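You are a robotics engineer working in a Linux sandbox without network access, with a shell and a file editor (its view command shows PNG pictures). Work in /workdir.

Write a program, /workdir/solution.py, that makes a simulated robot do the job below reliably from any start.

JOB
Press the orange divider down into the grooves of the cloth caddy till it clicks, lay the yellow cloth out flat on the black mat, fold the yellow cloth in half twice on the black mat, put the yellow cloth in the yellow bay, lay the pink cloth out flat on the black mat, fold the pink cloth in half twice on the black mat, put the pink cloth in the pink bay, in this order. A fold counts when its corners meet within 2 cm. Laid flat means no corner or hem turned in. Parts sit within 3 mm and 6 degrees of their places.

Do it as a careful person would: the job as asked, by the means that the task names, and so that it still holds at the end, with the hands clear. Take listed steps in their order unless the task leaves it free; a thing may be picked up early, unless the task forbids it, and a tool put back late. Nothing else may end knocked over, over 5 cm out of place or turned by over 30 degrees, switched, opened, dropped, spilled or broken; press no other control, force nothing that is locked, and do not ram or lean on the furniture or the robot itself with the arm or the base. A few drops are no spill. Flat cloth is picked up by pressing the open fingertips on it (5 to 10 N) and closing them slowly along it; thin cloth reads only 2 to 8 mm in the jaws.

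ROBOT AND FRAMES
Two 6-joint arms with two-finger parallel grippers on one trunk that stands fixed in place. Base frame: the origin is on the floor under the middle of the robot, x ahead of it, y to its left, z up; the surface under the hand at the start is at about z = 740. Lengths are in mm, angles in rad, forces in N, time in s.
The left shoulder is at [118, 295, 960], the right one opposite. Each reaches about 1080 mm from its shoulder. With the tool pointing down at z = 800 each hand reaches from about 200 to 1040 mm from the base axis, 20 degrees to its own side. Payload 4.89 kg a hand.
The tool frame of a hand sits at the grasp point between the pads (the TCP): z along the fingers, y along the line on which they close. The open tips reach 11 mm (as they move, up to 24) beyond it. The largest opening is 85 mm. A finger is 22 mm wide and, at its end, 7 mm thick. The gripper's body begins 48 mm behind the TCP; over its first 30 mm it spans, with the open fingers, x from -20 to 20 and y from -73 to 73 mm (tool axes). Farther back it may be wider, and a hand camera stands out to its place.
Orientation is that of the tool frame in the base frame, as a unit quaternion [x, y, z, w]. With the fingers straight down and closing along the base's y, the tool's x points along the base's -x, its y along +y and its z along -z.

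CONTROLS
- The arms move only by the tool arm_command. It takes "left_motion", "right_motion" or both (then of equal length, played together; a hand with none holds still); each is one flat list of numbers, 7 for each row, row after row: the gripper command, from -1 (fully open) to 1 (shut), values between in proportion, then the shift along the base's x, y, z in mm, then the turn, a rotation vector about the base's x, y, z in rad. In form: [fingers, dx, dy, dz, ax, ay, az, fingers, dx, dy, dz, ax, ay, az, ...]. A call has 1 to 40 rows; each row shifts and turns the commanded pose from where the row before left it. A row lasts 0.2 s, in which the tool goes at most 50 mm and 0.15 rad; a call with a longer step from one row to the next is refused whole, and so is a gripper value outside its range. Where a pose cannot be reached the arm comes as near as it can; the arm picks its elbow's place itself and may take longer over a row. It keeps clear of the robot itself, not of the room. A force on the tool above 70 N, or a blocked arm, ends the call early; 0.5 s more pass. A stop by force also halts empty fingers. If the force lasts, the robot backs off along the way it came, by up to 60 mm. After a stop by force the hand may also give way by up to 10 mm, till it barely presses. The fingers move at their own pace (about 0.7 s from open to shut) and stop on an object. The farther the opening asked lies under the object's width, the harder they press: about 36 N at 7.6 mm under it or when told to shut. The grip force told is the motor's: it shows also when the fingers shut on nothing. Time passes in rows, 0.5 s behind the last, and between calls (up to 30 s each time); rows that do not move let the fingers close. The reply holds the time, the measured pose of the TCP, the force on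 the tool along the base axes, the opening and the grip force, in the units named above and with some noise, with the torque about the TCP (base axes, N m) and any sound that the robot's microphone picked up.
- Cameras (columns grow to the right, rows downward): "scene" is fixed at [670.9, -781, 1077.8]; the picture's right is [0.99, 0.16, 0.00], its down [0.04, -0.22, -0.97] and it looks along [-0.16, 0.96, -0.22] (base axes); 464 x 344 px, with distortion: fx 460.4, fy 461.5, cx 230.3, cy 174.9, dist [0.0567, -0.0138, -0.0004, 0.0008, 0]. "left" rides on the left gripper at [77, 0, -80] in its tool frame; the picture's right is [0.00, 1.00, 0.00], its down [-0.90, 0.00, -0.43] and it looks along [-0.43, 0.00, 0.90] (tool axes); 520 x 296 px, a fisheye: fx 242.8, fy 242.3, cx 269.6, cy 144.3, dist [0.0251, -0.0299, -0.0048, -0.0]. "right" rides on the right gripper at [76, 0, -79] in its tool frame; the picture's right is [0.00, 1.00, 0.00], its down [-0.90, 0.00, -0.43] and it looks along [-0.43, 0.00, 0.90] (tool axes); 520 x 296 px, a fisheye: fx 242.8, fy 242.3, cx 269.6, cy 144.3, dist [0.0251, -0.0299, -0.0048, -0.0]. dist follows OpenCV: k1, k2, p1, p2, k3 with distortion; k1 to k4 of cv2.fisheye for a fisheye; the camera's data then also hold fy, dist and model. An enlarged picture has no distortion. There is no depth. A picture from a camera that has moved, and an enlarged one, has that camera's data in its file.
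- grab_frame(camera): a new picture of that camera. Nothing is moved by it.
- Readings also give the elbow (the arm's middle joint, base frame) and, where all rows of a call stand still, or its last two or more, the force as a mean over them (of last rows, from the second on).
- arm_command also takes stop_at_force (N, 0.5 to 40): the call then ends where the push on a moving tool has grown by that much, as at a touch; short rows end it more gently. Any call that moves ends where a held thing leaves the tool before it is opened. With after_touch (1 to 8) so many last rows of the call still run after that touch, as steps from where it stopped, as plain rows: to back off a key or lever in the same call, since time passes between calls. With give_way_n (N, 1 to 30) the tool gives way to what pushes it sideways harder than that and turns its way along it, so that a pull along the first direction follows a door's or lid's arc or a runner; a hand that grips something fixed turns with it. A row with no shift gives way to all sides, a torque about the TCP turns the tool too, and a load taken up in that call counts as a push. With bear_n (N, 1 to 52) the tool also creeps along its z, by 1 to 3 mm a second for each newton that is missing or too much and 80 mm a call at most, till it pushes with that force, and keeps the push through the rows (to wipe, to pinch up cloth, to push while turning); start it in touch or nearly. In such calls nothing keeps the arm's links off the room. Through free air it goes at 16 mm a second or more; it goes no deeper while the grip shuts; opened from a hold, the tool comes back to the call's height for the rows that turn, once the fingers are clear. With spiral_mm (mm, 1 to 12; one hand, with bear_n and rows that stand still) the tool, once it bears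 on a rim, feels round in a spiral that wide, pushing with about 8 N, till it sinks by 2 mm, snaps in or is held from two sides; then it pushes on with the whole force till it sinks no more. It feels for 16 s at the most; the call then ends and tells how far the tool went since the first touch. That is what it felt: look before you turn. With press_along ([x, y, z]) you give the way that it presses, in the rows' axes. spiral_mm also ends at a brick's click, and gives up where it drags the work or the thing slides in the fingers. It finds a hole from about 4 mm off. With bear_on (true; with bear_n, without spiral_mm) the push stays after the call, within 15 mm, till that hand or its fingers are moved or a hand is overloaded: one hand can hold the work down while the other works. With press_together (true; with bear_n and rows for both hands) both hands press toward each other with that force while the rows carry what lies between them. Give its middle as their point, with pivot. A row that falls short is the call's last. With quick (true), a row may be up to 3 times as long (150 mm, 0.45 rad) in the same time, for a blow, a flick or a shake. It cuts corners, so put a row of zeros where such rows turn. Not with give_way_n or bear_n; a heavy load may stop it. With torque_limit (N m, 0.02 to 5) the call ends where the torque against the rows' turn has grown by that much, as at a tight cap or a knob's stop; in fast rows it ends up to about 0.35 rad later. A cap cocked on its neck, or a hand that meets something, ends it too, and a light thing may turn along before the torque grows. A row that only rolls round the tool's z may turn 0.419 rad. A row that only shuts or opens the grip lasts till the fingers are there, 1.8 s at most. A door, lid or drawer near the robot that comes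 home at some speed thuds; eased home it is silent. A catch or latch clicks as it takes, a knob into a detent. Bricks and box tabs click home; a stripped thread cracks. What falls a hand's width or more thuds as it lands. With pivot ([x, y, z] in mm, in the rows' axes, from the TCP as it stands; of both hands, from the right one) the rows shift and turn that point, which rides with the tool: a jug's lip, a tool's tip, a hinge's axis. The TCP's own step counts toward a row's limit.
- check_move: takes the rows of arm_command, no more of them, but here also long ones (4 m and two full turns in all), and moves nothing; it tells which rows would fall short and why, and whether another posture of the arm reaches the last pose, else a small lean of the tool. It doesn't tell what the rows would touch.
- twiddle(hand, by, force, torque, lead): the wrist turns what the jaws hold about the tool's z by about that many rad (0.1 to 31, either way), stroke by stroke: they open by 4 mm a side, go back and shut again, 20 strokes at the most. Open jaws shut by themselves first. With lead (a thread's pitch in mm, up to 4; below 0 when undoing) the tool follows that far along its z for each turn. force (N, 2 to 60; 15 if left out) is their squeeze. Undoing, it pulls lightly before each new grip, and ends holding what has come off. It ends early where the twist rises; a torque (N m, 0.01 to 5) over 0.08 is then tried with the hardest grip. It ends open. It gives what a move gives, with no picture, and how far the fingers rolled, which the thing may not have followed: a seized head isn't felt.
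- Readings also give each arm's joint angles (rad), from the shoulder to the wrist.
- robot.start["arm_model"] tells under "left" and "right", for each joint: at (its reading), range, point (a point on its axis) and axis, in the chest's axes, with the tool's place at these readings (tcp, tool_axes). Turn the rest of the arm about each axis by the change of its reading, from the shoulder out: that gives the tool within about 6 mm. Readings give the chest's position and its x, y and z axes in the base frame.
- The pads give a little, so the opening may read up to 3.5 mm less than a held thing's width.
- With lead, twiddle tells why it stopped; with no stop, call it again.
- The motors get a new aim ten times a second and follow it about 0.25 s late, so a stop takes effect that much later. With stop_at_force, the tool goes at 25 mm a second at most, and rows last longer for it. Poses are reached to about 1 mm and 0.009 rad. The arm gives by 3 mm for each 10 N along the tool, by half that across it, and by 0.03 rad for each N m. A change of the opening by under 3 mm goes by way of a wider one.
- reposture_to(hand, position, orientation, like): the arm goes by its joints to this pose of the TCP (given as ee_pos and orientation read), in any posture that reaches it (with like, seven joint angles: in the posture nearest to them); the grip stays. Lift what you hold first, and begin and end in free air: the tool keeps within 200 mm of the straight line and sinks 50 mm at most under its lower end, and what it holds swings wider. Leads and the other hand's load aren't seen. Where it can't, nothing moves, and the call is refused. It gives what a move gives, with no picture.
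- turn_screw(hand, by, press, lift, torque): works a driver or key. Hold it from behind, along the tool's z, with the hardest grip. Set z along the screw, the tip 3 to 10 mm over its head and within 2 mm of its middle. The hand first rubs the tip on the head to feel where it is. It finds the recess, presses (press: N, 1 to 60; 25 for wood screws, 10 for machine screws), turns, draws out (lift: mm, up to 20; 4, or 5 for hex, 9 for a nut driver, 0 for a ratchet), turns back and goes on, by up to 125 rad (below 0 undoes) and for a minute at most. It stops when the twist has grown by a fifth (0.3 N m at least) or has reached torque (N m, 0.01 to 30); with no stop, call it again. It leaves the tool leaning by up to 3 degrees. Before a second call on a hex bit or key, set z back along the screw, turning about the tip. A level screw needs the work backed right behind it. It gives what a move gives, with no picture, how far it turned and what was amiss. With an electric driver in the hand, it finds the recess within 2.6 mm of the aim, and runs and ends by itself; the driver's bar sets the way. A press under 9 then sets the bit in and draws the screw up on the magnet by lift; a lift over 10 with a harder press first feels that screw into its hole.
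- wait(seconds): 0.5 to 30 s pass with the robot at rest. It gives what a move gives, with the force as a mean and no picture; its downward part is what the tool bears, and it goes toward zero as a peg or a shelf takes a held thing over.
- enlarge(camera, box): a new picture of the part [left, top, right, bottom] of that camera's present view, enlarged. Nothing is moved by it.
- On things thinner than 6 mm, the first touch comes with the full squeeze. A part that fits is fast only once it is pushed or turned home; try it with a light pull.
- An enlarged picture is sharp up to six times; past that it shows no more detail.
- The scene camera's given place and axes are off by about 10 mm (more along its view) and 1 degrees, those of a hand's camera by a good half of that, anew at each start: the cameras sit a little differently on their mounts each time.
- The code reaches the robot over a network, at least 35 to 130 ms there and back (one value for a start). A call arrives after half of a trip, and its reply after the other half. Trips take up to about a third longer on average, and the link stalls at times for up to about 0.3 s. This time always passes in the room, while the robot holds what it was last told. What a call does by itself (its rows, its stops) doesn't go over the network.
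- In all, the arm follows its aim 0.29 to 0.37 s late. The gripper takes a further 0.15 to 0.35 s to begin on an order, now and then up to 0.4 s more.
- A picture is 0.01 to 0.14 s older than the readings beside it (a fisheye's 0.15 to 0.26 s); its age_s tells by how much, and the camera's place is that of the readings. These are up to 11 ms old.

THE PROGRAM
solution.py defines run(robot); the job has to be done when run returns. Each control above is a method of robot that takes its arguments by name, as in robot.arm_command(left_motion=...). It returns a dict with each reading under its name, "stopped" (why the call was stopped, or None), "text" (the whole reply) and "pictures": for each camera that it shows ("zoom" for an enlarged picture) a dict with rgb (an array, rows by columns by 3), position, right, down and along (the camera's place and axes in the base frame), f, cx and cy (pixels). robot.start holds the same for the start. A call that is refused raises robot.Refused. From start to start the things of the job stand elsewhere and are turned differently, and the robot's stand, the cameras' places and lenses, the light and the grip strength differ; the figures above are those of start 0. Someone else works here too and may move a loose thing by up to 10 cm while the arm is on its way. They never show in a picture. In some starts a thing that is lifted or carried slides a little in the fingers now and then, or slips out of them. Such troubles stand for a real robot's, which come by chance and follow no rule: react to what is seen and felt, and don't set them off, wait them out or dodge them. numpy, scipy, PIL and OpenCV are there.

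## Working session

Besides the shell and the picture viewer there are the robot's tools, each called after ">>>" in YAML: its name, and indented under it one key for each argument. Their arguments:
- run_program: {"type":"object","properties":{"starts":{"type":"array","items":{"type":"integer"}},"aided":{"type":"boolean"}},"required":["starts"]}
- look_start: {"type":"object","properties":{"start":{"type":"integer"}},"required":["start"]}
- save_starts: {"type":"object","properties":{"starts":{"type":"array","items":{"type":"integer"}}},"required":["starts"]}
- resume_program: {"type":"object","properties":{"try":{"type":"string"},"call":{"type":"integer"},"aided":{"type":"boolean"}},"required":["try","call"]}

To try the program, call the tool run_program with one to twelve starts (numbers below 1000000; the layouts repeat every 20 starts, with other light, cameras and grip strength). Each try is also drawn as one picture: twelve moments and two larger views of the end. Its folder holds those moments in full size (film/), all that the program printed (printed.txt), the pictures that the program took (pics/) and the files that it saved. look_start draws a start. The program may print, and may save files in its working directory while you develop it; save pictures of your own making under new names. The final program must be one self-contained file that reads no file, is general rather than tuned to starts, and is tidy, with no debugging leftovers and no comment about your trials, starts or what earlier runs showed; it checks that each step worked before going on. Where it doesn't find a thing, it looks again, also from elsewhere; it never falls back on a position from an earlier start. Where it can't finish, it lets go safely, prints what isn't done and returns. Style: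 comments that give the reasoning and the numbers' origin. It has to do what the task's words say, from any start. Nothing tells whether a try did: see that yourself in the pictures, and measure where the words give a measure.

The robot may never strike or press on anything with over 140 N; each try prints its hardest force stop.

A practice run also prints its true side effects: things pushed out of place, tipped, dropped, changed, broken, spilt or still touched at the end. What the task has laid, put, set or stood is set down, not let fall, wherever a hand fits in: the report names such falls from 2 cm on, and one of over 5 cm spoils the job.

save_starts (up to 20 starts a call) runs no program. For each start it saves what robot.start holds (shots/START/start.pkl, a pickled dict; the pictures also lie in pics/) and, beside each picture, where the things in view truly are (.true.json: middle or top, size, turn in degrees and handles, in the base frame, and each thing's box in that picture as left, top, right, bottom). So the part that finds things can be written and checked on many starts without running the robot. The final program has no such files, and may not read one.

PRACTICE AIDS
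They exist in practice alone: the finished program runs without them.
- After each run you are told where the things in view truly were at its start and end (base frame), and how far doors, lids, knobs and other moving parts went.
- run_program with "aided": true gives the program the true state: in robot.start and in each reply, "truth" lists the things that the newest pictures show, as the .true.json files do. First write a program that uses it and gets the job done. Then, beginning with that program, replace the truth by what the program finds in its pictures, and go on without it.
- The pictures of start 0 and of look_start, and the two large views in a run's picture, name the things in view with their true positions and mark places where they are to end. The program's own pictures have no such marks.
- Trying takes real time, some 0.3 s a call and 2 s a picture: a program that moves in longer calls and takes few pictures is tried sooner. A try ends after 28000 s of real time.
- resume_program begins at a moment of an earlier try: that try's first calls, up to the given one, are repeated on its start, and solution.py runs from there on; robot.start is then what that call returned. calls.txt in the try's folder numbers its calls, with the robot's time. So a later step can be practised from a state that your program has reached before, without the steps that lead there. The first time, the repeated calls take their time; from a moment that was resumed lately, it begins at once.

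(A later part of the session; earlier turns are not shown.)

```bash
cd /workdir/dev; cat src/f_outline.py src/g_spread.py
```

```text
# ----------------------------------------------------------------------------------------------
# Seeing a cloth
# ----------------------------------------------------------------------------------------------

CLOTH_SIDE = 300.0


class Outline:
    """The outline of a cloth on the table, anticlockwise."""

    def __init__(self, plan, blob):
        contour = max(cv2.findContours(blob.astype(np.uint8), cv2.RETR_EXTERNAL, cv2.CHAIN_APPROX_NONE)[0], key=len)
        self.plan = plan
        self.mask = cv2.drawContours(np.zeros(blob.shape, np.uint8), [contour], 0, 1, -1) > 0
        self.points = plan.points(contour[::-1, 0])
        self.inside = plan.points(np.argwhere(self.mask)[:, ::-1])
        self.area = len(self.inside) * plan.cell ** 2
        self.middle = self.inside.mean(axis=0)
        self.whole = not (self.mask & ~ndimage.binary_erosion(plan.seen, iterations=2)).any()

    def corners(self):
        """The cloth's four corners, anticlockwise: the points that span the most area, right angles preferred."""
        vertices = cv2.approxPolyDP(self.points.astype(np.float32), 2.0, True)[:, 0].astype(float)
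        if len(vertices) < 4:
            raise Trouble("the cloth shows no four corners")
        likeness = np.array([self.squareness(vertex) for vertex in vertices])
        choices = np.array(list(itertools.combinations(np.sort(np.argsort(-likeness)[:24]), 4)))
        first, second = (vertices[choices[:, n + 2]] - vertices[choices[:, n]] for n in (0, 1))
        areas = first[:, 0] * second[:, 1] - first[:, 1] * second[:, 0]
        apart = np.linalg.norm(vertices[choices] - vertices[np.roll(choices, 1, axis=1)], axis=2).min(axis=1) > 50
        return vertices[choices[np.argmax(apart * areas * np.prod(0.7 + 0.3 * likeness[choices], axis=1))]]

    def squareness(self, point):
        """1 where the outline makes a clean right angle, falling toward 0 for blunt or pointed pleats."""
        misses = [(self.wedge(point, radius)[1] - math.pi / 2) / 0.5 for radius in (12.0, 26.0)]
        return math.exp(-np.sum(np.square(misses)))

    def wedge(self, corner, radius=30.0):
        """The direction in which the cloth lies from a corner, and the angle that it fills there."""
        near = self.inside[np.linalg.norm(self.inside - corner, axis=1) < radius]
        cells = radius / self.plan.cell      # the cells along the wedge's two sides count half
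        return unit(near.mean(axis=0) - corner), 2 * (len(near) - cells) / cells ** 2

    def farthest(self, point, way, band):
        """From a point, straight along a way to as far as the cloth reaches within band mm to either side."""
        offsets = self.points - point
        within = np.abs(offsets @ across(way)) < band
        if not within.any():
            raise Trouble("the cloth is not where it was expected")
        return point + way * (offsets[within] @ way).max()

    def tip(self, way, depth):
        """The outermost point along a way, sideways in the middle of the cloth's last so many mm."""
        end = (self.points @ way).max()
        middle = self.inside[self.inside @ way > end - depth].mean(axis=0)
        return middle + (end - middle @ way) * way

    def breadth(self, way):
        """How long the side is that faces a way, with every ply that shows there."""
        side = self.points[self.points @ way > (self.points @ way).max() - 30]
        return np.ptp(side @ across(way))


def cloth_outline(plan, neutral, colour, caddy=None, least=3000.0):
    """The largest patch of a colour, of at least so many mm2; the caddy with its coloured floors is left out."""
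    mask = colour_mask(plan.rgb, neutral, colour) & plan.seen
    if caddy is not None:
        footprint = plan.cells(square(caddy.middle, Caddy.HALF + 5, caddy.yaw))
        mask = cv2.fillConvexPoly(mask.astype(np.uint8), footprint.round().astype(np.int32), 0) > 0
    if not mask.any():
        return None
    # Against the black mat a blurred edge keeps its hue far out; its colourfulness fades at the true edge.
    strength = colourfulness(plan.rgb, neutral)
    mask &= strength > 0.4 * np.median(strength[mask])
    # Closing bridges the dark lines between plies and in creases.
    bridge = cv2.getStructuringElement(cv2.MORPH_ELLIPSE, (2 * int(2.5 / plan.cell) + 1,) * 2)
    found = blobs(cv2.morphologyEx(mask.astype(np.uint8), cv2.MORPH_CLOSE, bridge), least / plan.cell ** 2)
    return Outline(plan, found[0]) if found else None


class Cloth:
    """One cloth: finds it with the left camera, and spreads it by sliding its corners apart."""

    INSET = 16.0        # the shut fingertips, 22 by 14 mm, then lie wholly on the corner

    def __init__(self, bench, colour):
        self.bench, self.arms, self.colour = bench, bench.arms, colour
        self.last_seen = None
        yaw = wrap(bench.mat.yaw, math.pi / 2)
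        self.ahead, self.aside = toward(yaw), across(toward(yaw))
        # As near the right arm as the mat allows, less a margin, or that arm could not reach the hems.
        self.place = bench.mat.middle - (bench.mat.half.min() - CLOTH_SIDE / 2 - 18.0) * (self.ahead + self.aside)

    def outline(self, view, middle, half, height=2.0, cell=1.0, hand="left"):
        plan = Plan(view, self.bench.table + height, middle, half, cell)
        return cloth_outline(plan, self.bench.neutral[hand], self.colour, self.bench.caddy, 0.05 * half ** 2)

    def spot(self, view, neutral):
        # Even folded twice it covers 150 mm square; smaller things of its colour are something else.
        return cloth_outline(whole_table(view, self.bench.table + 10), neutral, self.colour, self.bench.caddy, 12000)

    def see(self, near=None, half=240.0, height=2.0):
        """The whole outline, from above. Where the cloth is not, or only in part, it looks again."""
        self.bench.park("right")
        near = self.last_seen if near is None else near
        for _ in range(4):
            if near is None:
                near = self.bench.search("left", self.spot, f"{self.colour} cloth", 520).middle
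            found = self.outline(self.bench.look("left", near, half, 0.0, 160 + 1.4 * half, 0.15), near, half + 30, height)
            near = self.last_seen = None if found is None else found.middle
            if found is not None and found.whole:
                return found
            half = min(half + 40.0, 280.0)
        raise Trouble(f"the {self.colour} cloth cannot be seen whole")

    def still_there(self, hand, on, off):
        """Whether, seen from just above, the cloth covers the points on and leaves the points off bare."""
        view = self.bench.eyes.wide(hand)
        mask = colour_mask(view.rgb, self.bench.neutral[hand], self.colour)
        covered = sample(mask, view.pixels(self.bench.over([*on, *off], 2))) > 0.5
        return covered[:len(on)].all() and not covered[len(on):].any()

    def slide(self, corner, inward, goal, goal_inward):
        """Presses the shut fingertips on a corner and slides it to a goal, turning it on the way."""
        arms, reach = self.arms, self.bench.reach
        start, end = corner + self.INSET * inward, goal + self.INSET * goal_inward
        twist = wrap(heading(goal_inward) - heading(inward))
        bearing = arms.bearing("left", start)
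        yaw = bearing + wrap(heading(inward) + twist / 2 - math.pi / 2 - bearing, math.pi) - twist / 2
        arms.go({"left": reach("left", start, 80, yaw)}, opening=0.0)           # over the highest heap
        if not self.still_there("left", [start], [corner - 14 * inward]):
            log("TROUBLE not there")
            return
        arms.go({"left": reach("left", start, 4, yaw)}, speed=150)
        arms.stand(["left"], [0.0] * 4, bear_n=6)
        there = reach("left", end, 0, yaw + twist)
        there = raised(there, arms.aim["left"].p[2] - reach("left", start, 0, yaw).p[2])
        arms.play(arms.rows_through({"left": [there]}, 110), bear_n=6)
        arms.go({"left": raised(arms.aim["left"], 90)})

    @staticmethod
    def matched(corners, goals):
        """The corners in the order that turns the cloth least; one that lies on a goal already keeps it."""
        def cost(order):
            ways = np.linalg.norm(order - goals, axis=1)
            return np.sum(ways ** 2) - 200.0 ** 2 * np.sum(ways < 12)

        return min((np.roll(corners, n, axis=0) for n in range(4)), key=cost)

    @staticmethod
    def lies_flat(outline, corners):
        """A turned corner is blunt and shortens two sides; a turned hem or a pleat takes away from the area."""
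        sides = np.linalg.norm(corners - np.roll(corners, 1, axis=0), axis=1)
        return (sides.min() > CLOTH_SIDE - 11 and outline.area > 0.955 * CLOTH_SIDE ** 2
                and all(abs(outline.wedge(corner, 26)[1] - math.pi / 2) < 0.45 for corner in corners))

    def spread(self):
        """Slides corner after corner to a square on the mat until the cloth lies flat there; returns its corners."""
        goals = square(self.place, CLOTH_SIDE / 2 - 1, heading(self.ahead))
        outline = self.see(half=190.0)
        # Cloth can be pulled but not pushed, so the two corners that lead the way go first, the nearer one before.
        turns = list(np.argsort(goals @ (outline.middle - self.place)))
        turns[:2] = sorted(turns[:2], key=lambda n: goals[n] @ self.ahead)
        for count in range(30):
            corners = self.matched(outline.corners(), goals)
            log("corners", corners, outline.area)
            misses = np.linalg.norm(corners - goals, axis=1)
            if misses.max() < 12 and self.lies_flat(outline, corners):
                log("RESULT flat", count)
                return corners
            astray = [n for n in turns if misses[n] > 6] or turns
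            # A corner that does not show clearly waits out the first round: the others may draw it out.
            clear = [n for n in astray if outline.squareness(corners[n]) > 0.25]
            n = clear[0] if clear and count in (1, 2) else astray[0]
            inward = unit(outline.wedge(corners[n])[0] + unit(outline.middle - corners[n]))
            self.slide(corners[n], inward, goals[n], unit(self.place - goals[n]))
            turns.append(turns.pop(turns.index(n)))
            # Dragged by a corner, the cloth trails half its diagonal behind it.
            trailing = goals[n] + 0.7 * CLOTH_SIDE * unit(outline.middle - goals[n])
            outline = self.see(trailing, 240.0 if np.linalg.norm(trailing - self.place) > 15 else 200.0)
        raise Trouble(f"the {self.colour} cloth will not lie flat")
```

```bash
cd /workdir/dev; cat src/h_pinch.py src/i_fold.py src/j_bay.py n.py e27.py dbg.py
```

```text
# ----------------------------------------------------------------------------------------------
# Holding a cloth
# ----------------------------------------------------------------------------------------------

Grip = namedtuple("Grip", "xy yaw lean")
UPRIGHT = np.zeros(2)
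DOWN = [0, 0, -1]


class Pinch:
    """Hands that hold a cloth together. Their moves are given for the point midway between them."""

    def __init__(self, bench, grips):
        self.bench, self.arms, self.grips = bench, bench.arms, grips
        self.hands = list(grips)
        self.middle = np.mean([grip.xy for grip in grips.values()], axis=0)

    def poses(self, middle, height, leans=None, opening=0.0):
        """The height may differ between the hands, as {hand: height}; leans are added to those of the grips."""
        heights = height if isinstance(height, dict) else dict.fromkeys(self.hands, height)
        return {hand: self.bench.reach(hand, grip.xy - self.middle + middle, heights[hand], grip.yaw,
                                       grip.lean + (leans or {}).get(hand, UPRIGHT), opening)
                for hand, grip in self.grips.items()}

    def hover(self, opening, height=45.0):
        """The left hand goes first: it comes from looking at the cloth, across the right one's way."""
        high = self.poses(self.middle, 115, opening=opening)
        for hand in sorted(self.hands):
            self.arms.go({hand: high[hand]}, opening=opening)
        self.arms.go_exactly(self.poses(self.middle, height, opening=opening))

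    def gather(self, opening, force):
        """Presses the open fingertips on the cloth and closes them along it."""
        self.arms.go(self.poses(self.middle, 4, opening=opening), speed=100)
        self.arms.stand(self.hands, [opening] * 7, bear_n=force, press_along=DOWN)
        # The tips come forward as they close; wide jaws close in steps of 2.5 mm of that, for the arm to give way.
        steps = [step for step in (78.0, 70.0, 61.0, 50.0, 36.0, 0.0) if step < opening - 5]
        self.arms.stand(self.hands, steps, bear_n=force, press_along=DOWN)
        self.arms.stand(self.hands, [0.0])
        log("PINCH", *[f"{self.arms.width(hand):.1f}" for hand in sorted(self.hands)])

    def holds(self):
        return all(self.arms.width(hand) > 0.8 for hand in self.hands)      # empty jaws read under 0.5 mm

    def move(self, stations, speed=130.0, opening=0.0):
        """Moves through stations given as (middle, height) or (middle, height, leans)."""
        poses = [self.poses(*station, opening=opening) for station in stations]
        self.arms.follow({hand: [pose[hand] for pose in poses] for hand in self.hands}, speed)

    def carry(self, stations, speed=130.0):
        self.move(stations, speed)
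        if not self.holds():
            raise Trouble("the cloth is not in the hand")

    def withdraw(self, opening, back=30.0, up=70.0):
        """Opens, and draws the fingers out along their own direction so that they do not hook the cloth."""
        self.arms.stand(self.hands, [opening])
        out = {hand: Pose(self.arms.aim[hand].p - back * self.arms.aim[hand].R[:, 2], self.arms.aim[hand].R)
               for hand in self.hands}
        self.arms.go(out, 60)
        self.arms.go({hand: raised(pose, up) for hand, pose in out.items()}, 120)


class Folding(Cloth):
    """Folds a cloth by lifting it along its middle line: the halves hang level and are laid down together."""

    TILT, SWEEP, INSIDE = 14.0, (5.0, 5.0), 2.0

    def take(self, pinch, opening, force, beyond, height=45.0):
        """Pinches the cloth up, once a last look has shown it under the left hand and not at the point beyond."""
        pinch.hover(opening, height)
        grip = pinch.grips["left"].xy
        if not self.still_there("left", [grip + 8 * unit(grip - beyond)], [beyond]):
            raise Trouble(f"the {self.colour} cloth has been moved")
        pinch.gather(opening, force)

    def fold_once(self, corners):
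        """The hands take the middles of the near and the far hem; the crease ends up on the right."""
        near, far = (corners[0] + corners[3]) / 2, (corners[1] + corners[2]) / 2
        along = unit(far - near)
        aside, yaw = across(along), heading(along)
        pinch = Pinch(self.bench, {"right": Grip(near + 13 * along, yaw, UPRIGHT),
                                   "left": Grip(far - 12 * along, yaw, UPRIGHT)})
        self.take(pinch, 40.0, 7, far + 14 * along)
        start = pinch.middle
        pinch.carry([(start, 60)])
        pinch.grips["right"] = Grip(near + 10 * along, yaw, -0.15 * along)
        end = start + ((self.place - start) @ aside - 113) * aside
        low = dict(zip(HANDS, self.SWEEP))
        pinch.carry([(start + 32 * aside, 160), (end + 220 * aside, 160)])
        pinch.carry([(end + 148 * aside, 110), (end + 48 * aside, 26), (end, 9)], 100)
        self.arms.stand(HANDS, [30.0])
        pinch.move([(end, low), (end - 40 * aside, low)], 40, 30.0)
        pinch.withdraw(30.0)
        strip = self.see(end + 62 * aside, 180)
        log("RESULT f1", offsets(2), int(strip.breadth(along)), int(strip.breadth(-along)), int(strip.breadth(aside)))
        return strip

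    def hems(self, point, along):
        """A point on the open side of the strip, and that side's direction, from close by."""
        aside = across(along)
        near = self.close_outline(point, heading(-aside), 190, Eyes.SLANT)
        first, second = (near.farthest(point + way * along, aside, 4) for way in (-23, 23))
        return (first + second) / 2, unit(second - first)

    def close_outline(self, point, yaw, distance, slant):
        near = self.outline(self.bench.look("left", point, 55, yaw, distance, slant), point, 45, 1, 0.25)
        if near is None:
            raise Trouble(f"the {self.colour} cloth has been moved")
        return near

    def fold_again(self, strip):
        corners = self.matched(strip.corners(), square(strip.middle, np.array([150, 75]), heading(self.ahead)))
        along = unit(corners[1] + corners[2] - corners[0] - corners[3])
        aside = across(along)
        crease = strip.farthest((corners[0] + corners[1]) / 2, -aside, 25)
        hem, hem_way = self.hems(strip.farthest((corners[2] + corners[3]) / 2, aside, 25), along)
        outward = across(hem_way)
        pinch = Pinch(self.bench, {"left": Grip(hem - (9.2 + self.INSIDE) * outward, heading(-outward), -0.5 * outward),
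                                   "right": Grip(crease + 13 * aside, heading(aside), 0.1 * aside)})

        def station(way, height, tilt, back=0.0):
            heights = {"left": height, "right": height + tilt * self.TILT}
            return pinch.middle + way * along, heights, {"left": 0.7 * back * along, "right": 0.4 * back * along}

        self.take(pinch, 40.0, 7, hem + 12 * outward, 30)
        pinch.carry([station(0, 55, 0.3)])
        if not self.still_there("left", [], [hem - way * aside for way in (15, 30, 45)]):
            log("TROUBLE ply")
        pinch.carry([station(0, 80, 0.5), station(32, 165, 1), station(97, 165, 1)])
        pinch.carry([station(30, 110, 1, 0.3), station(-70, 26, 0.5, 1), station(-118, 10, 0, 1)], 100)
        pinch.withdraw(26.0)
        packet = self.see(pinch.middle - 60 * along, 130, 4)
        log("RESULT f2", offsets(), int(packet.breadth(along)), int(packet.breadth(aside)))
        return packet


class ClothJob(Folding):
    """Takes one cloth from its heap to its bay."""

    HOLD, PITCH, BEGIN, END, LAST, OPEN = 22.0, 0.6, -75.0, 110.0, 0.0, 34.0
    PATH = ((0.25, 0.8), (0.6, 0.5), (0.87, 0.22))

    def put_away(self, packet):
        bench, arms = self.bench, self.arms
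        out = unit(self.ahead + self.aside)
        stack = self.close_outline(packet.tip(out, 5) - 15 * out, -1.0, 200, 0.15).tip(out, 25)
        length = 201 - self.HOLD
        pinch = Pinch(bench, {"left": Grip(stack - self.HOLD * out, heading(-out), UPRIGHT)})
        self.take(pinch, WIDE_OPEN, 9, stack + 6 * out)
        pinch.carry([(pinch.middle - back * length * out, up, {"left": share * self.PITCH * out}) for back, up, share in
                     ((0.06, 0.3 * length, 0), (0.25, 0.7 * length, 0.6), (0.6, length + 20, 1), (0.7, length + 80, 1))])
        log("RESULT z", offsets(3, bench))
        pinch.carry([(bench.mat.middle + 120 * self.aside, length + 80, {"left": self.PITCH * out})])
        bench.find_bay_again(self.colour)
        bay = bench.caddy.bay(self.colour)
        side = across(bench.caddy.outward(self.colour))
        out = unit(side * np.sign(side @ self.aside) + bench.caddy.outward(self.colour))
        pinch = Pinch(bench, {"left": Grip(bay, heading(-out), UPRIGHT)})

        def station(way, height, share):
            return bay + way * out, height, {"left": (self.LAST + share * (self.PITCH - self.LAST)) * out}

        end = self.END - self.HOLD
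        pinch.carry([(bay + 220 * self.aside, *station(0, length + 80, 1)[1:]), station(0, length + 80, 1),
                     station(self.BEGIN, length + 30, 1), station(self.BEGIN, length, 1)])
        pinch.carry([station(self.BEGIN + way * (end - self.BEGIN), height * length, height) for way, height in self.PATH]
                    + [station(end, 8, 0)], 80)
        log("RESULT d", offsets(4, bench))
        pinch.withdraw(self.OPEN, 35, 30)
        log("RESULT o", offsets(4, bench))
        self.pat(bay + (end - 2) * out, heading(-out), Caddy.FLOOR)
        bench.look("left", bay, 110, -0.5, 300, 0.05)
        log("RESULT bay", offsets())
        bench.look("left", bay + 85 * out, 55, -0.5, 200, 0.05)

    def pat(self, xy, yaw, floor):
        reach = self.bench.reach
        self.arms.go({"left": reach("left", xy, floor + 55, yaw)}, opening=0.0)
        self.arms.stand(["left"], [0.0])
        self.arms.go({"left": reach("left", xy, floor + 4, yaw)}, 40)
        self.arms.go({"left": reach("left", xy, floor + 125, yaw)}, 100)

    def run(self):
        self.put_away(self.fold_again(self.fold_once(self.spread())))
class X(ClothJob):
    def lift(self, packet, pitch):
        out = unit(self.ahead + self.aside); length = 179
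        stack = self.close_outline(packet.tip(out, 5) - 15 * out, -1.0, 200, 0.15).tip(out, 25)
        pinch = Pinch(self.bench, {"left": Grip(stack - 22 * out, heading(-out), UPRIGHT)})
        self.take(pinch, WIDE_OPEN, 9, stack + 6 * out)
        pinch.carry([(pinch.middle - back * length * out, up, {"left": share * pitch * out}) for back, up, share in
                     ((0.06, 0.3 * length, 0), (0.25, 0.7 * length, 0.6), (0.6, length + 20, 1), (0.7, length + 40, 1))])
        log("RESULT z", offsets(3, self.bench))
    def finish(self, bay, out):
        self.bench.look("left", bay, 110, -0.5, 300, 0.05)
        log("RESULT bay", offsets())
        self.bench.look("left", bay + 85 * out, 55, -0.5, 220, 0.05)
    def plough(self, packet):
        b = self.bench; self.lift(packet, 0)
        bay = b.caddy.bay(self.colour); out = -unit(self.aside + b.caddy.outward(self.colour))
        Pinch(b, {"left": Grip(bay, -.8, UPRIGHT)}).carry([((b.mat.middle + bay - 190 * out) / 2, 220)])
        p = Pinch(b, {"left": Grip(bay, wrap(heading(-out)), UPRIGHT)})
        if self.colour == "pink": Pinch(b, {"left": Grip(bay, .6, UPRIGHT)}).carry([(bay - 190 * out, 220)]); p.grips["left"] = Grip(bay, 1.95, UPRIGHT)
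        S = lambda w, h, k: (bay + w * out, h, {"left": k * out})
        p.carry([S(-195, 215, 0), S(-195, 170, 0)])
        p.carry([S(-150, 125, 0), S(-90, 90, .15), S(-30, 70, .4), S(30, 55, .6), S(65, 35, .6), S(86, 8, .6)], 80)
        log("RESULT d", offsets(4, b)); p.withdraw(30, 35, 30); log("RESULT o", offsets(4, b))
        P = lambda h: b.reach("left", bay + 86 * out, h, p.grips["left"].yaw, .45 * out)
        a = self.arms; a.go({"left": P(70)}, opening=0.0); a.stand(["left"], [0.0]); a.go({"left": P(7)}, 40); a.go({"left": P(130)}, 100)
        a.go({"left": b.reach("left", bay, 170, .5)})
        self.finish(bay, out)
    def both(self, packet):
        b, a, ex, ey = self.bench, self.arms, self.ahead, self.aside
        D = {"left": unit(ex + ey), "right": unit(ex - ey)}
        T = {h: self.close_outline(packet.tip(d, 5) - 15 * d, -1.0, 200, 0.15).tip(d, 25) for h, d in D.items()}
        G = {h: Grip(T[h] - s * D[h], heading(-D[h]), UPRIGHT) for h, s in zip(HANDS, (22, 18))}
        l = Pinch(b, {"left": G["left"]}); self.take(l, WIDE_OPEN, 9, T["left"] + 6 * D["left"])
        l.carry([(l.middle, 3, {"left": -.5 * ey})])
        r = Pinch(b, {"right": G["right"]}); r.hover(70); r.gather(70, 8)
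        p = Pinch(b, G); m = p.middle; log("RESULT", int(np.linalg.norm(G["left"].xy - G["right"].xy)))
        Ln = lambda k, s=.15: {"left": k * ex - s * ey, "right": k * ex + .05 * ey}
        p.carry([(m - 8 * ex, 45, Ln(0, .4)), (m - 35 * ex, 100, Ln(.2, .3)), (m - 80 * ex, 160, Ln(.4)), (m - 80 * ex, 240, Ln(.4))])
        log("RESULT z", offsets(3, b))
        bay = b.caddy.bay(self.colour) - 2 * ey; half = np.linalg.norm(G["left"].xy - G["right"].xy) / 2
        p = Pinch(b, {"left": G["left"]._replace(xy=bay + half * ey), "right": G["right"]._replace(xy=bay - half * ey)})
        S = lambda w, h: (bay + w * ex, h, Ln(.4))
        p.carry([(bay - 30 * ex + 160 * ey, 240, Ln(.4)), S(-30, 240), S(-45, 180), S(-64, 142)])
        p.carry([S(-35, 112), S(15, 70), S(48, 32), S(61, 8)], 80)
        log("RESULT d", offsets(4, b)); p.withdraw(28, 35, 30); log("RESULT o", offsets(4, b))
        a.go({h: raised(a.aim[h], 70) for h in HANDS}); b.park("right")
        for h, yaw in (("left", -2.36), ("right", -.78)):
            P = lambda z: b.reach("left", p.grips[h].xy + 60 * ex, z, yaw, .4 * ex)
            a.go({"left": P(125)}, opening=0.0); a.go({"left": P(50)}); a.go({"left": P(7)}, 40); a.go({"left": P(125)}, 100)
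        self.finish(bay, D["left"])
def run(robot):
    b, k = quick(robot, True)
    for n, colour in enumerate(CLOTHS):
        NAMES[:] = [colour + " cloth"]
        f = X(b, colour); sw = (k // 3 + n) % 4; f.LAST = .3
        f.SWEEP = [(5, 5), (5, 3), (5, 1.5), (3, 1)][sw]
        log("VARIANT |", f"C{k % 3} W{sw}", colour[0])
        [f.put_away, f.plough, f.both][k % 3](f.fold_again(f.fold_once(f.spread())))


# ---- development only ----
import time, pickle, os
_L = [[436.7, 448.2, 1047.8], [493.1, 585.8, 988.6], [411.3, 499.3, 1044.5], [466.9, 559.4, 1011.8], [433.0, 485.6, 1080.8], [392.5, 511.4, 1013.6], [436.9, 638.6, 1019.3], [499.0, 604.6, 983.6], [450.2, 514.6, 1058.0], [343.8, 497.7, 1066.5], [420.5, 447.7, 1072.9], [453.5, 604.3, 989.5], [425.9, 505.8, 1071.2], [348.3, 521.9, 1087.3], [412.4, 475.4, 1016.3], [476.6, 524.7, 1040.1], [416.8, 522.2, 1000.6], [454.1, 486.3, 1071.6], [391.8, 445.6, 1076.5], [451.8, 513.0, 1087.0]]
_AM = {'left': {'point': [[60.0, 420.0, 0.0]]}, 'right': {'point': [[60.0, -420.0, 0.0]]}}

_D = [(620,-181),(673,-190),(620,-191),(780,-194),(726,-195),(632,-184),(607,-171),(612,-170),(648,-204),(644,-168),(707,-206),(750,-177)]
def layout_index():
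    return int(np.argmin(np.linalg.norm(np.array(_D) - FIRST["handled divider"]["centre"][:2], axis=1)))
FIRST = {}
def start_index(robot):
    return int(np.argmin(np.linalg.norm(np.array(_L) - robot.start["left_ee_pos"], axis=1)))
_T0 = time.time()
TRUTH = {}
NAMES = ["yellow cloth"]
_N = [0]
_NOW = [0.0]
def fmt(v):
    if isinstance(v, (float, np.floating)): return f"{v:.2f}"
    if isinstance(v, np.ndarray): return str(np.round(v, 2 if np.abs(v).max(initial=0) < 10 else 1).tolist())
    return str(v)
def log(*a):
    with open("log.txt", "a") as f: f.write(" ".join(fmt(v) for v in a) + "\n")
def _note(r):
    for t in r.get("truth", []) or []:
        TRUTH[t["name"]] = t; FIRST.setdefault(t["name"], t)
        if t["name"] in NAMES:
            if "own_corners" in t: log("      TRUE", t["name"], np.array(t["own_corners"]).astype(int).tolist(), "top", int(t["top_z"]), "open", t["lies_open"], {k: v for k, v in t.items() if k not in ("name", "own_corners", "top_z", "lies_open", "corners")})
            else: log("      TRUE", t["name"], t.get("centre"), t.get("yaw"), t.get("tilt"), t.get("foot_top_z"))
class Spy:
    def __init__(self, robot):
        self._r = robot; self.start = dict(robot.start); self.Refused = robot.Refused; self.n = 0
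        if "left_ee_pos" not in self.start: self.start = dict(robot.wait(seconds=0.5)); self.n = 1
        self.start.setdefault("arm_model", _AM)
        _note(self.start)
    def __getattr__(self, name):
        fn = getattr(self._r, name)
        def call(**kw):
            self.n += 1
            try: r = fn(**kw)
            except self.Refused as e:
                log("    REFUSED", name, e); raise
            if "time_s" in r:
                _NOW[0] = r["time_s"]
                s = f"    #{self.n} [{r['time_s']:.0f}s real {time.time()-_T0:.0f}]"
                for h in HANDS:
                    if h + "_motion" in kw or kw.get("hand") == h:
                        s += f" {h[0].upper()} n={len(kw.get(h+'_motion',[]))//7} p={r[h+'_ee_pos']} F={r.get(h+'_mean force', r[h+'_ft_force'])} w={r[h+'_width']} g={r[h+'_gripper_force']}"
                ex = {k: v for k, v in r.items() if not (k.startswith(("left_", "right_", "left j", "right j", "chest", "stopped")) or k in ("text", "time_s", "truth", "pictures"))}
                log(s, ("STOP " + r["stopped"][:130]) if r["stopped"] else "", ex or "")
            elif name == "check_move":
                if "every row" not in r["text"]: log("    check", r["text"][:200])
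            else: _note(r)
            return r
        return call
_view0 = Eyes._view
def _view(self, hand, picture):
    v = _view0(self, hand, picture)
    os.makedirs("v", exist_ok=True)
    _N[0] += 1
    name = f"v/{_N[0]:03d}_{hand[0]}"
    cv2.imwrite(name + ".png", picture["rgb"][:, :, ::-1])
    pickle.dump(({k: x for k, x in picture.items() if k != "rgb"}, self.mount[hand].copy(), tuple(v.tool), v.opening, dict(TRUTH)), open(name + ".pkl", "wb"))
    log("    view", name)
    v.name = name
    return v
Eyes._view = _view
_SC = {}
def side(robot, P, half=200):
    if "p" not in _SC: _SC["p"] = robot.grab_frame(camera="scene")["pictures"]["scene"]
    pic = _SC["p"]
    d = np.array(P, float) - pic["position"]; z = d @ pic["along"]
    u, v = pic["cx"] + pic["f"] * (d @ pic["right"]) / z, pic["cy"] + pic["f"] * (d @ pic["down"]) / z
    r = half * pic["f"] / z
    try: rr = robot.enlarge(camera="scene", box=[int(max(0, u - r)), int(max(0, v - .74 * r)), int(min(464, u + r)), int(min(344, v + .74 * r))])
    except robot.Refused: return
    _N[0] += 1
    os.makedirs("v", exist_ok=True)
    cv2.imwrite(f"v/{_N[0]:03d}_s.png", rr["pictures"]["zoom"]["rgb"][:, :, ::-1])
    log("    view", f"v/{_N[0]:03d}_s")
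def load_view(path):
    path = path[:-4] if path.endswith((".png", ".pkl")) else path
    pic, mount, tool, opening, truth = pickle.load(open(path + ".pkl", "rb"))
    pic["rgb"] = cv2.imread(path + ".png")[:, :, ::-1].copy()
    if not mount.any(): mount = np.concatenate([told_axes(pic).T @ (pic["position"] - tool[0]), np.zeros(3)])
    v = View(pic, mount, Pose(*tool), opening); v.truth = truth; v.name = path; v.mount0 = mount
    return v
def I(v): return np.round(v).astype(int).tolist()
def spread_of(C): return int(max(np.linalg.norm(a - b) for a in C for b in C))
def truth(): return np.array(TRUTH[NAMES[0]]["own_corners"], float) - [0, 0, 740]
def offsets(mode=0, bench=None):
    if not TRUTH: return ""
    if bench: bench.eyes.robot.grab_frame(camera="left")
    T = truth()
    if mode == 2: return f"{I((T[0] - T[1])[:2])}{I((T[3] - T[2])[:2])}"
    if mode == 4: return f"S{spread_of(T)}"
    if mode == 3: return f"S{spread_of(T)}"
    return f"{I((T - T[2])[[0, 1, 3], :2])} S{spread_of(T)} h{int(TRUTH[NAMES[0]]['top_z'] - 740)} a{int(100 * TRUTH[NAMES[0]]['lies_open'])}"
def quick(robot, divider=False):
    robot = Spy(robot); NAMES[:] = []
    b = Bench(robot); b.survey_mat(); b.survey_caddy()
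    if divider: DividerJob(b).run()
    return b, layout_index()
```

```bash
cd /workdir/dev; cat src/e_divider.py; cat res.sh res2.sh bays.sh pick.py mont.py rs.py sub.py; nproc; free -g
```

```text
# ----------------------------------------------------------------------------------------------
# The divider
# ----------------------------------------------------------------------------------------------

# Its own frame: the origin in the middle of its lower edge, x along it, z toward the handle. It is
# a 188 x 3 x 50 mm plate under a 91 x 14 x 14 mm bar, whose rounded edges take 2.5 mm off the outline.
DIVIDER_CORNERS = np.array([*itertools.product((-94, 94), (-1.5, 1.5), (0, 50)),
                            *itertools.product((-45.5, 45.5), (-6.7, 6.7), (75, 86.5))])
BAR_HEIGHT, BAR_WIDTH = 82.0, 14.0
COMPASS = np.array([toward(angle) for angle in np.linspace(0, 2 * math.pi, 48, endpoint=False)]).T


def placed(pose, points):
    return pose.p + np.asarray(points, float) @ pose.R.T


def spot_divider(view, neutral):
    """The divider, roughly: of the orange things of about its size the reddest, since wood can look orange too."""
    plan = whole_table(view, TABLE_GUESS + 50)
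    hue = cv2.cvtColor(balanced(plan.rgb, neutral), cv2.COLOR_RGB2HSV)[..., 0]
    for blob in sorted(blobs(colour_mask(plan.rgb, neutral, "orange") & plan.seen, 120),
                       key=lambda blob: np.percentile(hue[blob], 20)):
        box, _ = box_round(plan, blob)
        if 40 < box.half.max() < 130 and box.half.min() < 60:      # seen edge on, only the bar shows
            return box.middle, box.yaw + math.pi / 2 * box.half.argmax()
    return None


def fit_divider(views, neutral, place, guess):
    """Fits the divider's pose, place(values), to how far its outline extends in every direction.

    Returns the pose and the mean miss in mm."""
    def errors(values):
        pose, misses = place(values), []
        for view, free, extents in zip(views, frees, seen):
            pixels = view.pixels(placed(pose, DIVIDER_CORNERS))
            miss = (pixels @ COMPASS).max(axis=0) - extents
            # A corner that is out of sight may lie beyond what is seen of the outline.
            in_sight = sample(free, pixels[(pixels @ COMPASS).argmax(axis=0)])
            scale = np.linalg.norm(pose.p - view.place) / view.focal[0]
            misses.append(scale * np.where(miss > 0, miss * in_sight, miss))
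        return np.concatenate(misses)

    frees, seen = [view.unblocked() for view in views], []
    for view in views:
        hull = cv2.convexHull(view.pixels(placed(place(np.asarray(guess, float)), DIVIDER_CORNERS)).astype(np.int32))
        expected = cv2.dilate(cv2.fillConvexPoly(np.zeros(view.rgb.shape[:2], np.uint8), hull, 1), np.ones((31, 31))) > 0
        mask = colour_mask(view.rgb, neutral, "orange")
        # Dilating joins the bar to the plate across their dark edges.
        parts = [blob & mask for blob in blobs(ndimage.binary_dilation(ndimage.binary_opening(mask), iterations=3), 200)]
        part = max(parts, key=lambda part: np.sum(part & expected), default=~expected)
        if not (part & expected).any():
            raise Trouble("the divider is not where it was seen")
        seen.append((np.argwhere(part)[:, ::-1] @ COMPASS).max(axis=0))
    fit = least_squares(errors, guess, loss="soft_l1", x_scale="jac", max_nfev=60)
    log("fit_divider", fit.x, np.abs(fit.fun).mean())
    return place(fit.x), np.abs(fit.fun).mean()


class DividerJob:
    """The right hand takes the divider by its bar and presses it home, while the left one watches."""

    CARRY = Caddy.RIM + 32.0        # clears the rim even if the bar slides down to the fingertips

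    def __init__(self, bench):
        self.bench, self.arms, self.eyes = bench, bench.arms, bench.eyes

    def standing(self, values):
        """Upright at x, y and yaw. The stand and the caddy hold it at the same height."""
        return Pose(self.bench.over(values, Caddy.FLOOR), turn(values[2] * UP))

    def seat(self):
        caddy = self.bench.caddy
        return self.standing([*caddy.middle, self.comfortable(caddy.middle, caddy.yaw + math.pi / 2)])

    def comfortable(self, xy, yaw):
        """Of the two yaws that lie along the divider, the one that looks away from the right shoulder."""
        bearing = self.arms.bearing("right", xy)
        return bearing + wrap(yaw - bearing, math.pi)

    def close_up(self, hand, pose, yaw, distance, slant=Eyes.SLANT):
        middle = placed(pose, [0, 0, 45])
        self.bench.face(hand, middle, yaw, distance, slant)
        return self.eyes.close_up(hand, at_height(square(middle, 125, yaw), middle[2]))

    def find(self):
        xy, yaw = self.bench.search("right", spot_divider, "orange divider")
        guess = [*xy, self.comfortable(xy, yaw)]
        views = [self.close_up("right", self.standing(guess), guess[2] + aside, 300) for aside in (-0.9, 0.0)]
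        pose, miss = fit_divider(views, self.bench.neutral["right"], self.standing, guess)
        if miss > 1.5:
            raise Trouble("the divider does not stand upright")
        return pose

    def take(self, pose):
        """Grips the bar from above, deep in the jaws so that a slide does not lose it, and draws it out."""
        grip = Pose(placed(pose, [0, 0, BAR_HEIGHT - 5]), pose.R @ tool_axes(0.0))
        self.arms.go({"right": raised(grip, 50)}, opening=60.0)
        view = self.eyes.wide("right")
        along_bar = placed(pose, [[x, y, BAR_HEIGHT + 6] for x in (-35, 0, 35) for y in (-2, 2)])
        if sample(colour_mask(view.rgb, self.bench.neutral["right"], "orange"), view.pixels(along_bar)).min() < 0.5:
            raise Trouble("the divider has been moved")
        self.arms.go_exactly({"right": grip}, speed=80)
        self.arms.stand(["right"], [BAR_WIDTH + 8, 0.0])
        self.check_grip()
        self.arms.go({"right": raised(grip, self.CARRY)}, speed=60)
        return Pose((pose.p - grip.p) @ grip.R, grip.R.T @ pose.R)

    def check_grip(self):
        if abs(self.arms.width("right") - BAR_WIDTH) > 4.0:
            raise Trouble("the divider is not in the hand")

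    @staticmethod
    def tool_for(pose, held):
        """The tool pose that brings the divider to a pose; held is its pose in the tool frame."""
        R = pose.R @ held.R.T
        return Pose(pose.p - R @ held.p, R)

    def watch(self, held):
        """Measures with the left camera how the divider sits in the jaws; it can only slide in its own plane."""
        def slid(values):
            return Pose(placed(pose, [values[0], 0, values[1]]), pose.R @ turn([0, values[2], 0]))

        self.arms.settle()
        tool = self.arms.pose("right")
        pose = Pose(placed(tool, held.p), tool.R @ held.R)
        view = self.close_up("left", pose, heading(pose.R[:, 0]) - 1.8, 400, 0.9)
        self.check_grip()
        found, _ = fit_divider([view], self.bench.neutral["left"], slid, [0.0, 0.0, 0.0])
        # This view is good to about 2 mm, so a smaller change is more likely its own error.
        if np.abs(placed(found, DIVIDER_CORNERS) - placed(pose, DIVIDER_CORNERS)).max() < 3.0:
            return held
        return Pose((found.p - tool.p) @ tool.R, tool.R.T @ found.R)

    def enter(self, home):
        """Lowers the plate into both grooves, which leave it about 2 mm of play either way.

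        Where an end lands on the rim, the torque tells which one, and the next try is further from it."""
        along, side = self.seat().R[:, 0], self.seat().R[:, 1]
        shift = 0.0
        for aside in (0.0, 0.0, 0.0, 2.0, -2.0):
            over = Pose(home.p + shift * along + aside * side + (Caddy.RIM + 1) * UP, home.R)
            self.arms.go({"right": Pose(at_height(self.arms.aim["right"].p, over.p[2]), over.R)}, speed=80)
            self.arms.go_exactly({"right": over})
            self.check_grip()
            self.arms.play(self.arms.rows_through({"right": [raised(over, -22)]}, 10), stop_at_force=5)
            self.arms.stand(["right"], [0.0] * 8, bear_n=4)
            if self.arms.pose("right").p[2] < over.p[2] - 14:
                return
            torque = np.array(self.arms.reading["right_wrist_torque"], float)
            log("RIM", torque, self.arms.force("right"))
            shift = np.clip(shift - 1.8 * np.sign(torque @ np.cross(along, UP)), -3.6, 3.6)
        raise Trouble("the divider does not enter the grooves")

    def press_home(self, home):
        self.arms.heard.clear()
        depth = self.arms.aim["right"].p[2] - home.p[2]
        self.arms.play(self.arms.rows_through({"right": [raised(self.arms.aim["right"], -depth)]}, 25), stop_at_force=8)
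        for force in (28, 40):
            self.arms.stand(["right"], [0.0] * 10, bear_n=force)
            log("DIVIDER", self.arms.heard, self.arms.pose("right").p - home.p)
            if any("snap" in sound or "click" in sound for sound in self.arms.heard):
                return
        raise Trouble("the divider did not click")

    def insert(self, held):
        """Tries until it clicks; between tries the hand steps aside so that the caddy can be measured again."""
        aside = self.arms.aim["right"]
        for tries_left in (2, 1, 0):
            self.arms.go({"right": raised(self.tool_for(self.seat(), held), self.CARRY)}, speed=120)
            held = self.watch(held)
            home = self.tool_for(self.seat(), held)
            try:
                self.enter(home)
                return self.press_home(home)
            except Trouble as trouble:
                log("TROUBLE", trouble)
                self.check_grip()
                if not tries_left:
                    raise
            p, R = self.arms.aim["right"]
            self.arms.follow({"right": [Pose(at_height(p, aside.p[2]), R), aside]}, speed=60)
            self.bench.find_caddy_again("left")

    def let_go(self):
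        self.arms.stand(["right"], [50.0])
        self.arms.go({"right": raised(self.arms.aim["right"], 70)}, speed=120)
        self.bench.park("left")

    def run(self):
        for tries_left in (2, 1, 0):
            try:
                self.insert(self.take(self.find()))
                return
            except Trouble as trouble:
                log("TROUBLE", trouble)
                if not tries_left:
                    raise
            finally:
                self.let_go()
#!/bin/bash
# res.sh run  -> short results
for d in $(ls -d /workdir/runs/$1_* | sort -V); do echo "= ${d##*start}" $(grep -E "^(VARIANT|DIVIDER|RESULT|TROUBLE|PINCH|CRASH)" $d/log.txt | sed 's/\.0\b//g; s/RESULT//; s/; the commanded.*//; s/stopped in row//; s/: the held thing left the tool/ lost/; s/, /,/g' | cut -c1-${2:-100}); done
#!/bin/bash
/workdir/dev/res.sh $1 200 | awk -F'VARIANT \\|' '{split($1,a," "); if(NF==1) print $0; for(i=2;i<=NF;i++) print $i, "=" a[2]}' | sed 's/PINCH/P/g; s/  */ /g; s/\[\[/[/g; s/\]\]/]/g; s/\],\[/][/g; s/\] \[/][/g' | sort
#!/bin/bash
cd /workdir/dev; python3 pick.py $1 8 190 $(./res2.sh $1 | grep " y " | sed 's/.*=//' | tr '\n' ',' | sed 's/,$//') "RESULT bay:0:0" "RESULT bay:0:1"
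import sys, glob, re
from mont import montage
# pick.py run cols width starts pattern:offset:occurrence ...
run, cols, w = sys.argv[1], int(sys.argv[2]), int(sys.argv[3])
files = []
for s in sys.argv[4].split(','):
    d = f'/workdir/runs/{run}_start{s}'
    L = open(d + '/log.txt').read().split('\n')
    for spec in sys.argv[5:]:
        pat, off, occ = spec.split(':')
        hits = [i for i, l in enumerate(L) if re.match(pat, l)]
        if int(occ) >= len(hits): continue
        n = sum('view v/' in l for l in L[:hits[int(occ)]]) + int(off)
        files += glob.glob(f'{d}/v/{n:03d}_*.png')
montage(files, '/workdir/dev/m.png', cols, w, w)
import sys, cv2, numpy as np, glob, os
def montage(files, out, cols=3, w=520, h=None):
    ims = []
    files = [f for f in files if not isinstance(f, str) or os.path.exists(f)]
    for f in files:
        im = cv2.imread(f) if isinstance(f, str) else f
        s = w / im.shape[1]
        if h and im.shape[0] * s > h: s = h / im.shape[0]
        im = cv2.resize(im, None, fx=s, fy=s, interpolation=cv2.INTER_AREA if s < 1 else cv2.INTER_CUBIC)
        if isinstance(f, str): cv2.putText(im, os.path.basename(f)[:-4], (4, 14), 0, 0.45, (0, 255, 0), 1)
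        ims.append(im[:, :w])
    rows = []
    for i in range(0, len(ims), cols):
        r = ims[i:i + cols]
        H = max(x.shape[0] for x in r)
        r = [np.pad(x, ((0, H - x.shape[0]), (0, w - x.shape[1]), (0, 0))) for x in r]
        r += [np.zeros_like(r[0])] * (cols - len(r))
        rows.append(np.hstack(r))
    cv2.imwrite(out, np.vstack(rows))
if __name__ == "__main__":
    cols, w = int(sys.argv[1]), int(sys.argv[2])
    montage(sys.argv[3:], "/workdir/dev/m.png", cols, w, w)
import sys,re,glob,pickle,numpy as np
# rs.py run_folder pattern occurrence -> header for resume
d='/workdir/runs/'+sys.argv[1]; L=open(d+'/log.txt').read().split('\n')
i=[i for i,l in enumerate(L) if re.match(sys.argv[2],l)][int(sys.argv[3])]
n=[int(m.group(1)) for l in L[:i] for m in [re.match(r'    #(\d+)',l)] if m][-1]
M={h:pickle.load(open(sorted(glob.glob(d+f'/v/*_{h[0]}.pkl'))[-1],'rb'))[1].tolist() for h in ('left','right')}
import cv2
from lib import load_view, neutral_colour
N={h:neutral_colour(load_view(sorted(glob.glob(d+f'/v/*_{h[0]}.pkl'))[0])).tolist() for h in ('left','right')}
t=[float(l.split()[1]) for l in L if l.startswith('table')][0]
open('/workdir/dev/hdr.py','w').write(f'''
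def resume(robot):
    robot = Spy(robot); b = Bench(robot); b.table = {t}
    b.mat = Rectangle(np.array([730., 330]), np.array([200., 200]), 0.0); b.caddy = Caddy([730., 0], 0.0)
    for h in HANDS: b.eyes.mount[h] = np.array({M}[h]); b.neutral[h] = np.array({N}[h])
    return b
''')
print('call',n)
def sub(path, old, new):
    s = open(path).read(); assert s.count(old) == 1, (path, old, s.count(old)); open(path, 'w').write(s.replace(old, new))
2
               total        used        free      shared  buff/cache   available
Mem:               3           0           3           0           0           3
Swap:              0           0           0
```

```bash
cd /workdir; ls runs | tail -15; ls runs/036_start261*/ ; cat runs/036_start261*/printed.txt | tail -30; df -h . | tail -1
```

```text
035_start249
035_start250
035_start251
036_start260
036_start261
036_start262
036_start263
036_start264
036_start265
036_start266
036_start267
036_start268
036_start269
036_start270
036_start271
calls.txt
film
film.png
log.txt
pics
printed.txt
solution.py
v
/dev/vda        252G  6.6G   75G   9% /
```

```bash
cd /workdir/dev; ./res2.sh 036 | cut -c1-330; python3 pick.py 036 4 380 261,264,267,270 "RESULT bay:0:0" "RESULT bay:0:1"
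```

```text
 C0 W0 y flat 3 P 2.8 2.8 f1 [-2,8][-1,0] 152 153 303 P 3.3 3.1 f2 [-4,11][-1,4][-3,4] S12 h17 a27 157 152 P 5 z S17 CRASH Trouble('the yellow bay is nowhere to be seen') =260
 C0 W1 y flat 4 P 3.4 2.8 f1 [-6,7][-6,4] 146 133 206 P 3.8 2.2 f2 [-3,12][2,7][1,2] S12 h17 a27 162 153 P 5.8 z S18 CRASH Trouble('the yellow bay is nowhere to be seen') =263
 C0 W2 y flat 3 P 3 2.5 f1 [-3,13][1,2] 132 134 183 P 3.8 3.7 f2 [-10,14][-2,4][-2,3] S17 h17 a28 162 153 P 6.7 z S9 CRASH Trouble('the yellow bay is nowhere to be seen') =266
 C0 W3 y flat 3 P 3.3 2.8 f1 [-5,7][-4,3] 151 151 307 P 4.3 3.6 f2 [-9,18][-3,7][-6,6] S20 h16 a28 163 158 P 6.1 z S13 CRASH Trouble('the yellow bay is nowhere to be seen') =269
 C1 W0 p flat 4 P 4 2.8 f1 [-1,6][-5,-4] 154 154 304 P 1.9 5.5 f2 [-15,8][0,-8][-4,-7] S21 h28 a27 158 155 P 8.9 z S20 d S241 o S252 bay [-171,182][-1,5][11,8] S252 h63 a24 =270
 C1 W0 y flat 5 P 2.4 2.2 f1 [-3,6][-4,2] 149 152 305 P 5 5 f2 [-33,9][-2,4][-5,5] S34 h28 a27 154 155 P 6.5 z S24 d S27 o S28 bay [6,-6][0,2][4,-2] S11 h24 a27 =261
 C1 W1 p flat 4 P 2.8 3 f1 [-3,5][-4,1] 151 152 307 P 4.4 5.2 f2 [-8,14][-1,6][-6,6] S16 h17 a27 158 155 P 5.1 z S19 d S12 o S21 bay [7,-2][3,-4][0,6] S12 h20 a27 =261
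 C1 W1 y flat 9 P 3.4 3.9 f1 [-5,6][-2,3] 151 150 265 P 5.9 3.9 TROUBLE ply f2 [-8,12][1,5][-5,7] S14 h19 a27 156 156 P 5.3 z S19 d S17 o S23 bay [5,-11][-1,-3][6,-6] S14 h20 a26 =264
 C1 W2 p flat 4 P 4.1 3.1 f1 [-5,5][-4,1] 154 152 225 P 4.1 3.2 f2 [-5,13][1,6][-1,2] S14 h15 a28 163 153 P 5.8 z S12 d S11 o S22 bay [18,0][13,1][7,8] S18 h26 a26 =264
 C1 W2 y flat 4 P 2.7 3 f1 [-4,6][-1,1] 140 140 195 P 3.9 4.9 f2 [-14,15][-5,6][-9,8] S20 h17 a28 161 157 P 6.5 z S20 d S20 o S19 bay [8,-10][-1,0][7,2] S13 h33 a22 =267
 C1 W3 p flat 4 P 2.3 2 f1 [-5,7][-4,3] 151 152 308 P 3.9 3.1 f2 [-5,14][0,6][-4,6] S15 h20 a28 160 154 P 6.5 z S18 d S24 o S21 bay [13,-3][7,0][5,4] S14 h22 a27 =267
 C1 W3 y flat 3 P 2.9 2.7 f1 [-6,6][-5,2] 151 124 242 P 3.1 3.1 f2 [-7,10][-3,3][-4,4] S12 h17 a27 159 154 P 5 z S20 d S24 o S22 bay [-2,-6][1,-3][7,-6] S11 h22 a26 =270
 C2 W0 y flat 3 P 2.8 3.3 f1 [-4,8][-2,1] 150 153 305 P 3.5 3.4 f2 [-7,13][-2,6][-4,4] S14 h17 a28 159 155 P 6.3 P 2.5 127 z S21 d S22 o S22 bay [3,5][2,1][-7,6] S11 h27 a26 =262
 C2 W1 p flat 4 P 2.3 3.5 f1 [-4,5][-4,0] 152 152 234 P 3.2 3.9 f2 [-8,7][-2,1][-5,2] S10 h16 a27 156 153 P 6.1 P 0 124 CRASH Trouble('the cloth is not in the hand') =262
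 C2 W1 y flat 3 P 3 3.5 f1 [-3,3][-3,2] 151 151 306 P 5.3 4.8 f2 [-10,10][-1,3][-8,6] S14 h25 a27 155 156 P 5.6 P 0 123 CRASH Trouble('the cloth is not in the hand') =265
 C2 W2 y flat 3 P 2.4 3 f1 [-4,7][-3,1] 152 149 300 P 4 4.5 f2 [-4,7][1,2][0,0] S9 h17 a27 158 153 P 6 P 0.1 126 CRASH Trouble(' 3 (right hand) lost =268
 C2 W3 y flat 3 P 2.8 2.6 f1 [-4,7][-1,2] 147 146 208 P 4.5 3.1 f2 [-12,14][-7,7][-10,7] S18 h17 a27 158 157 P 6.2 P 0 123 CRASH Trouble('the cloth is not in the hand') =271
```

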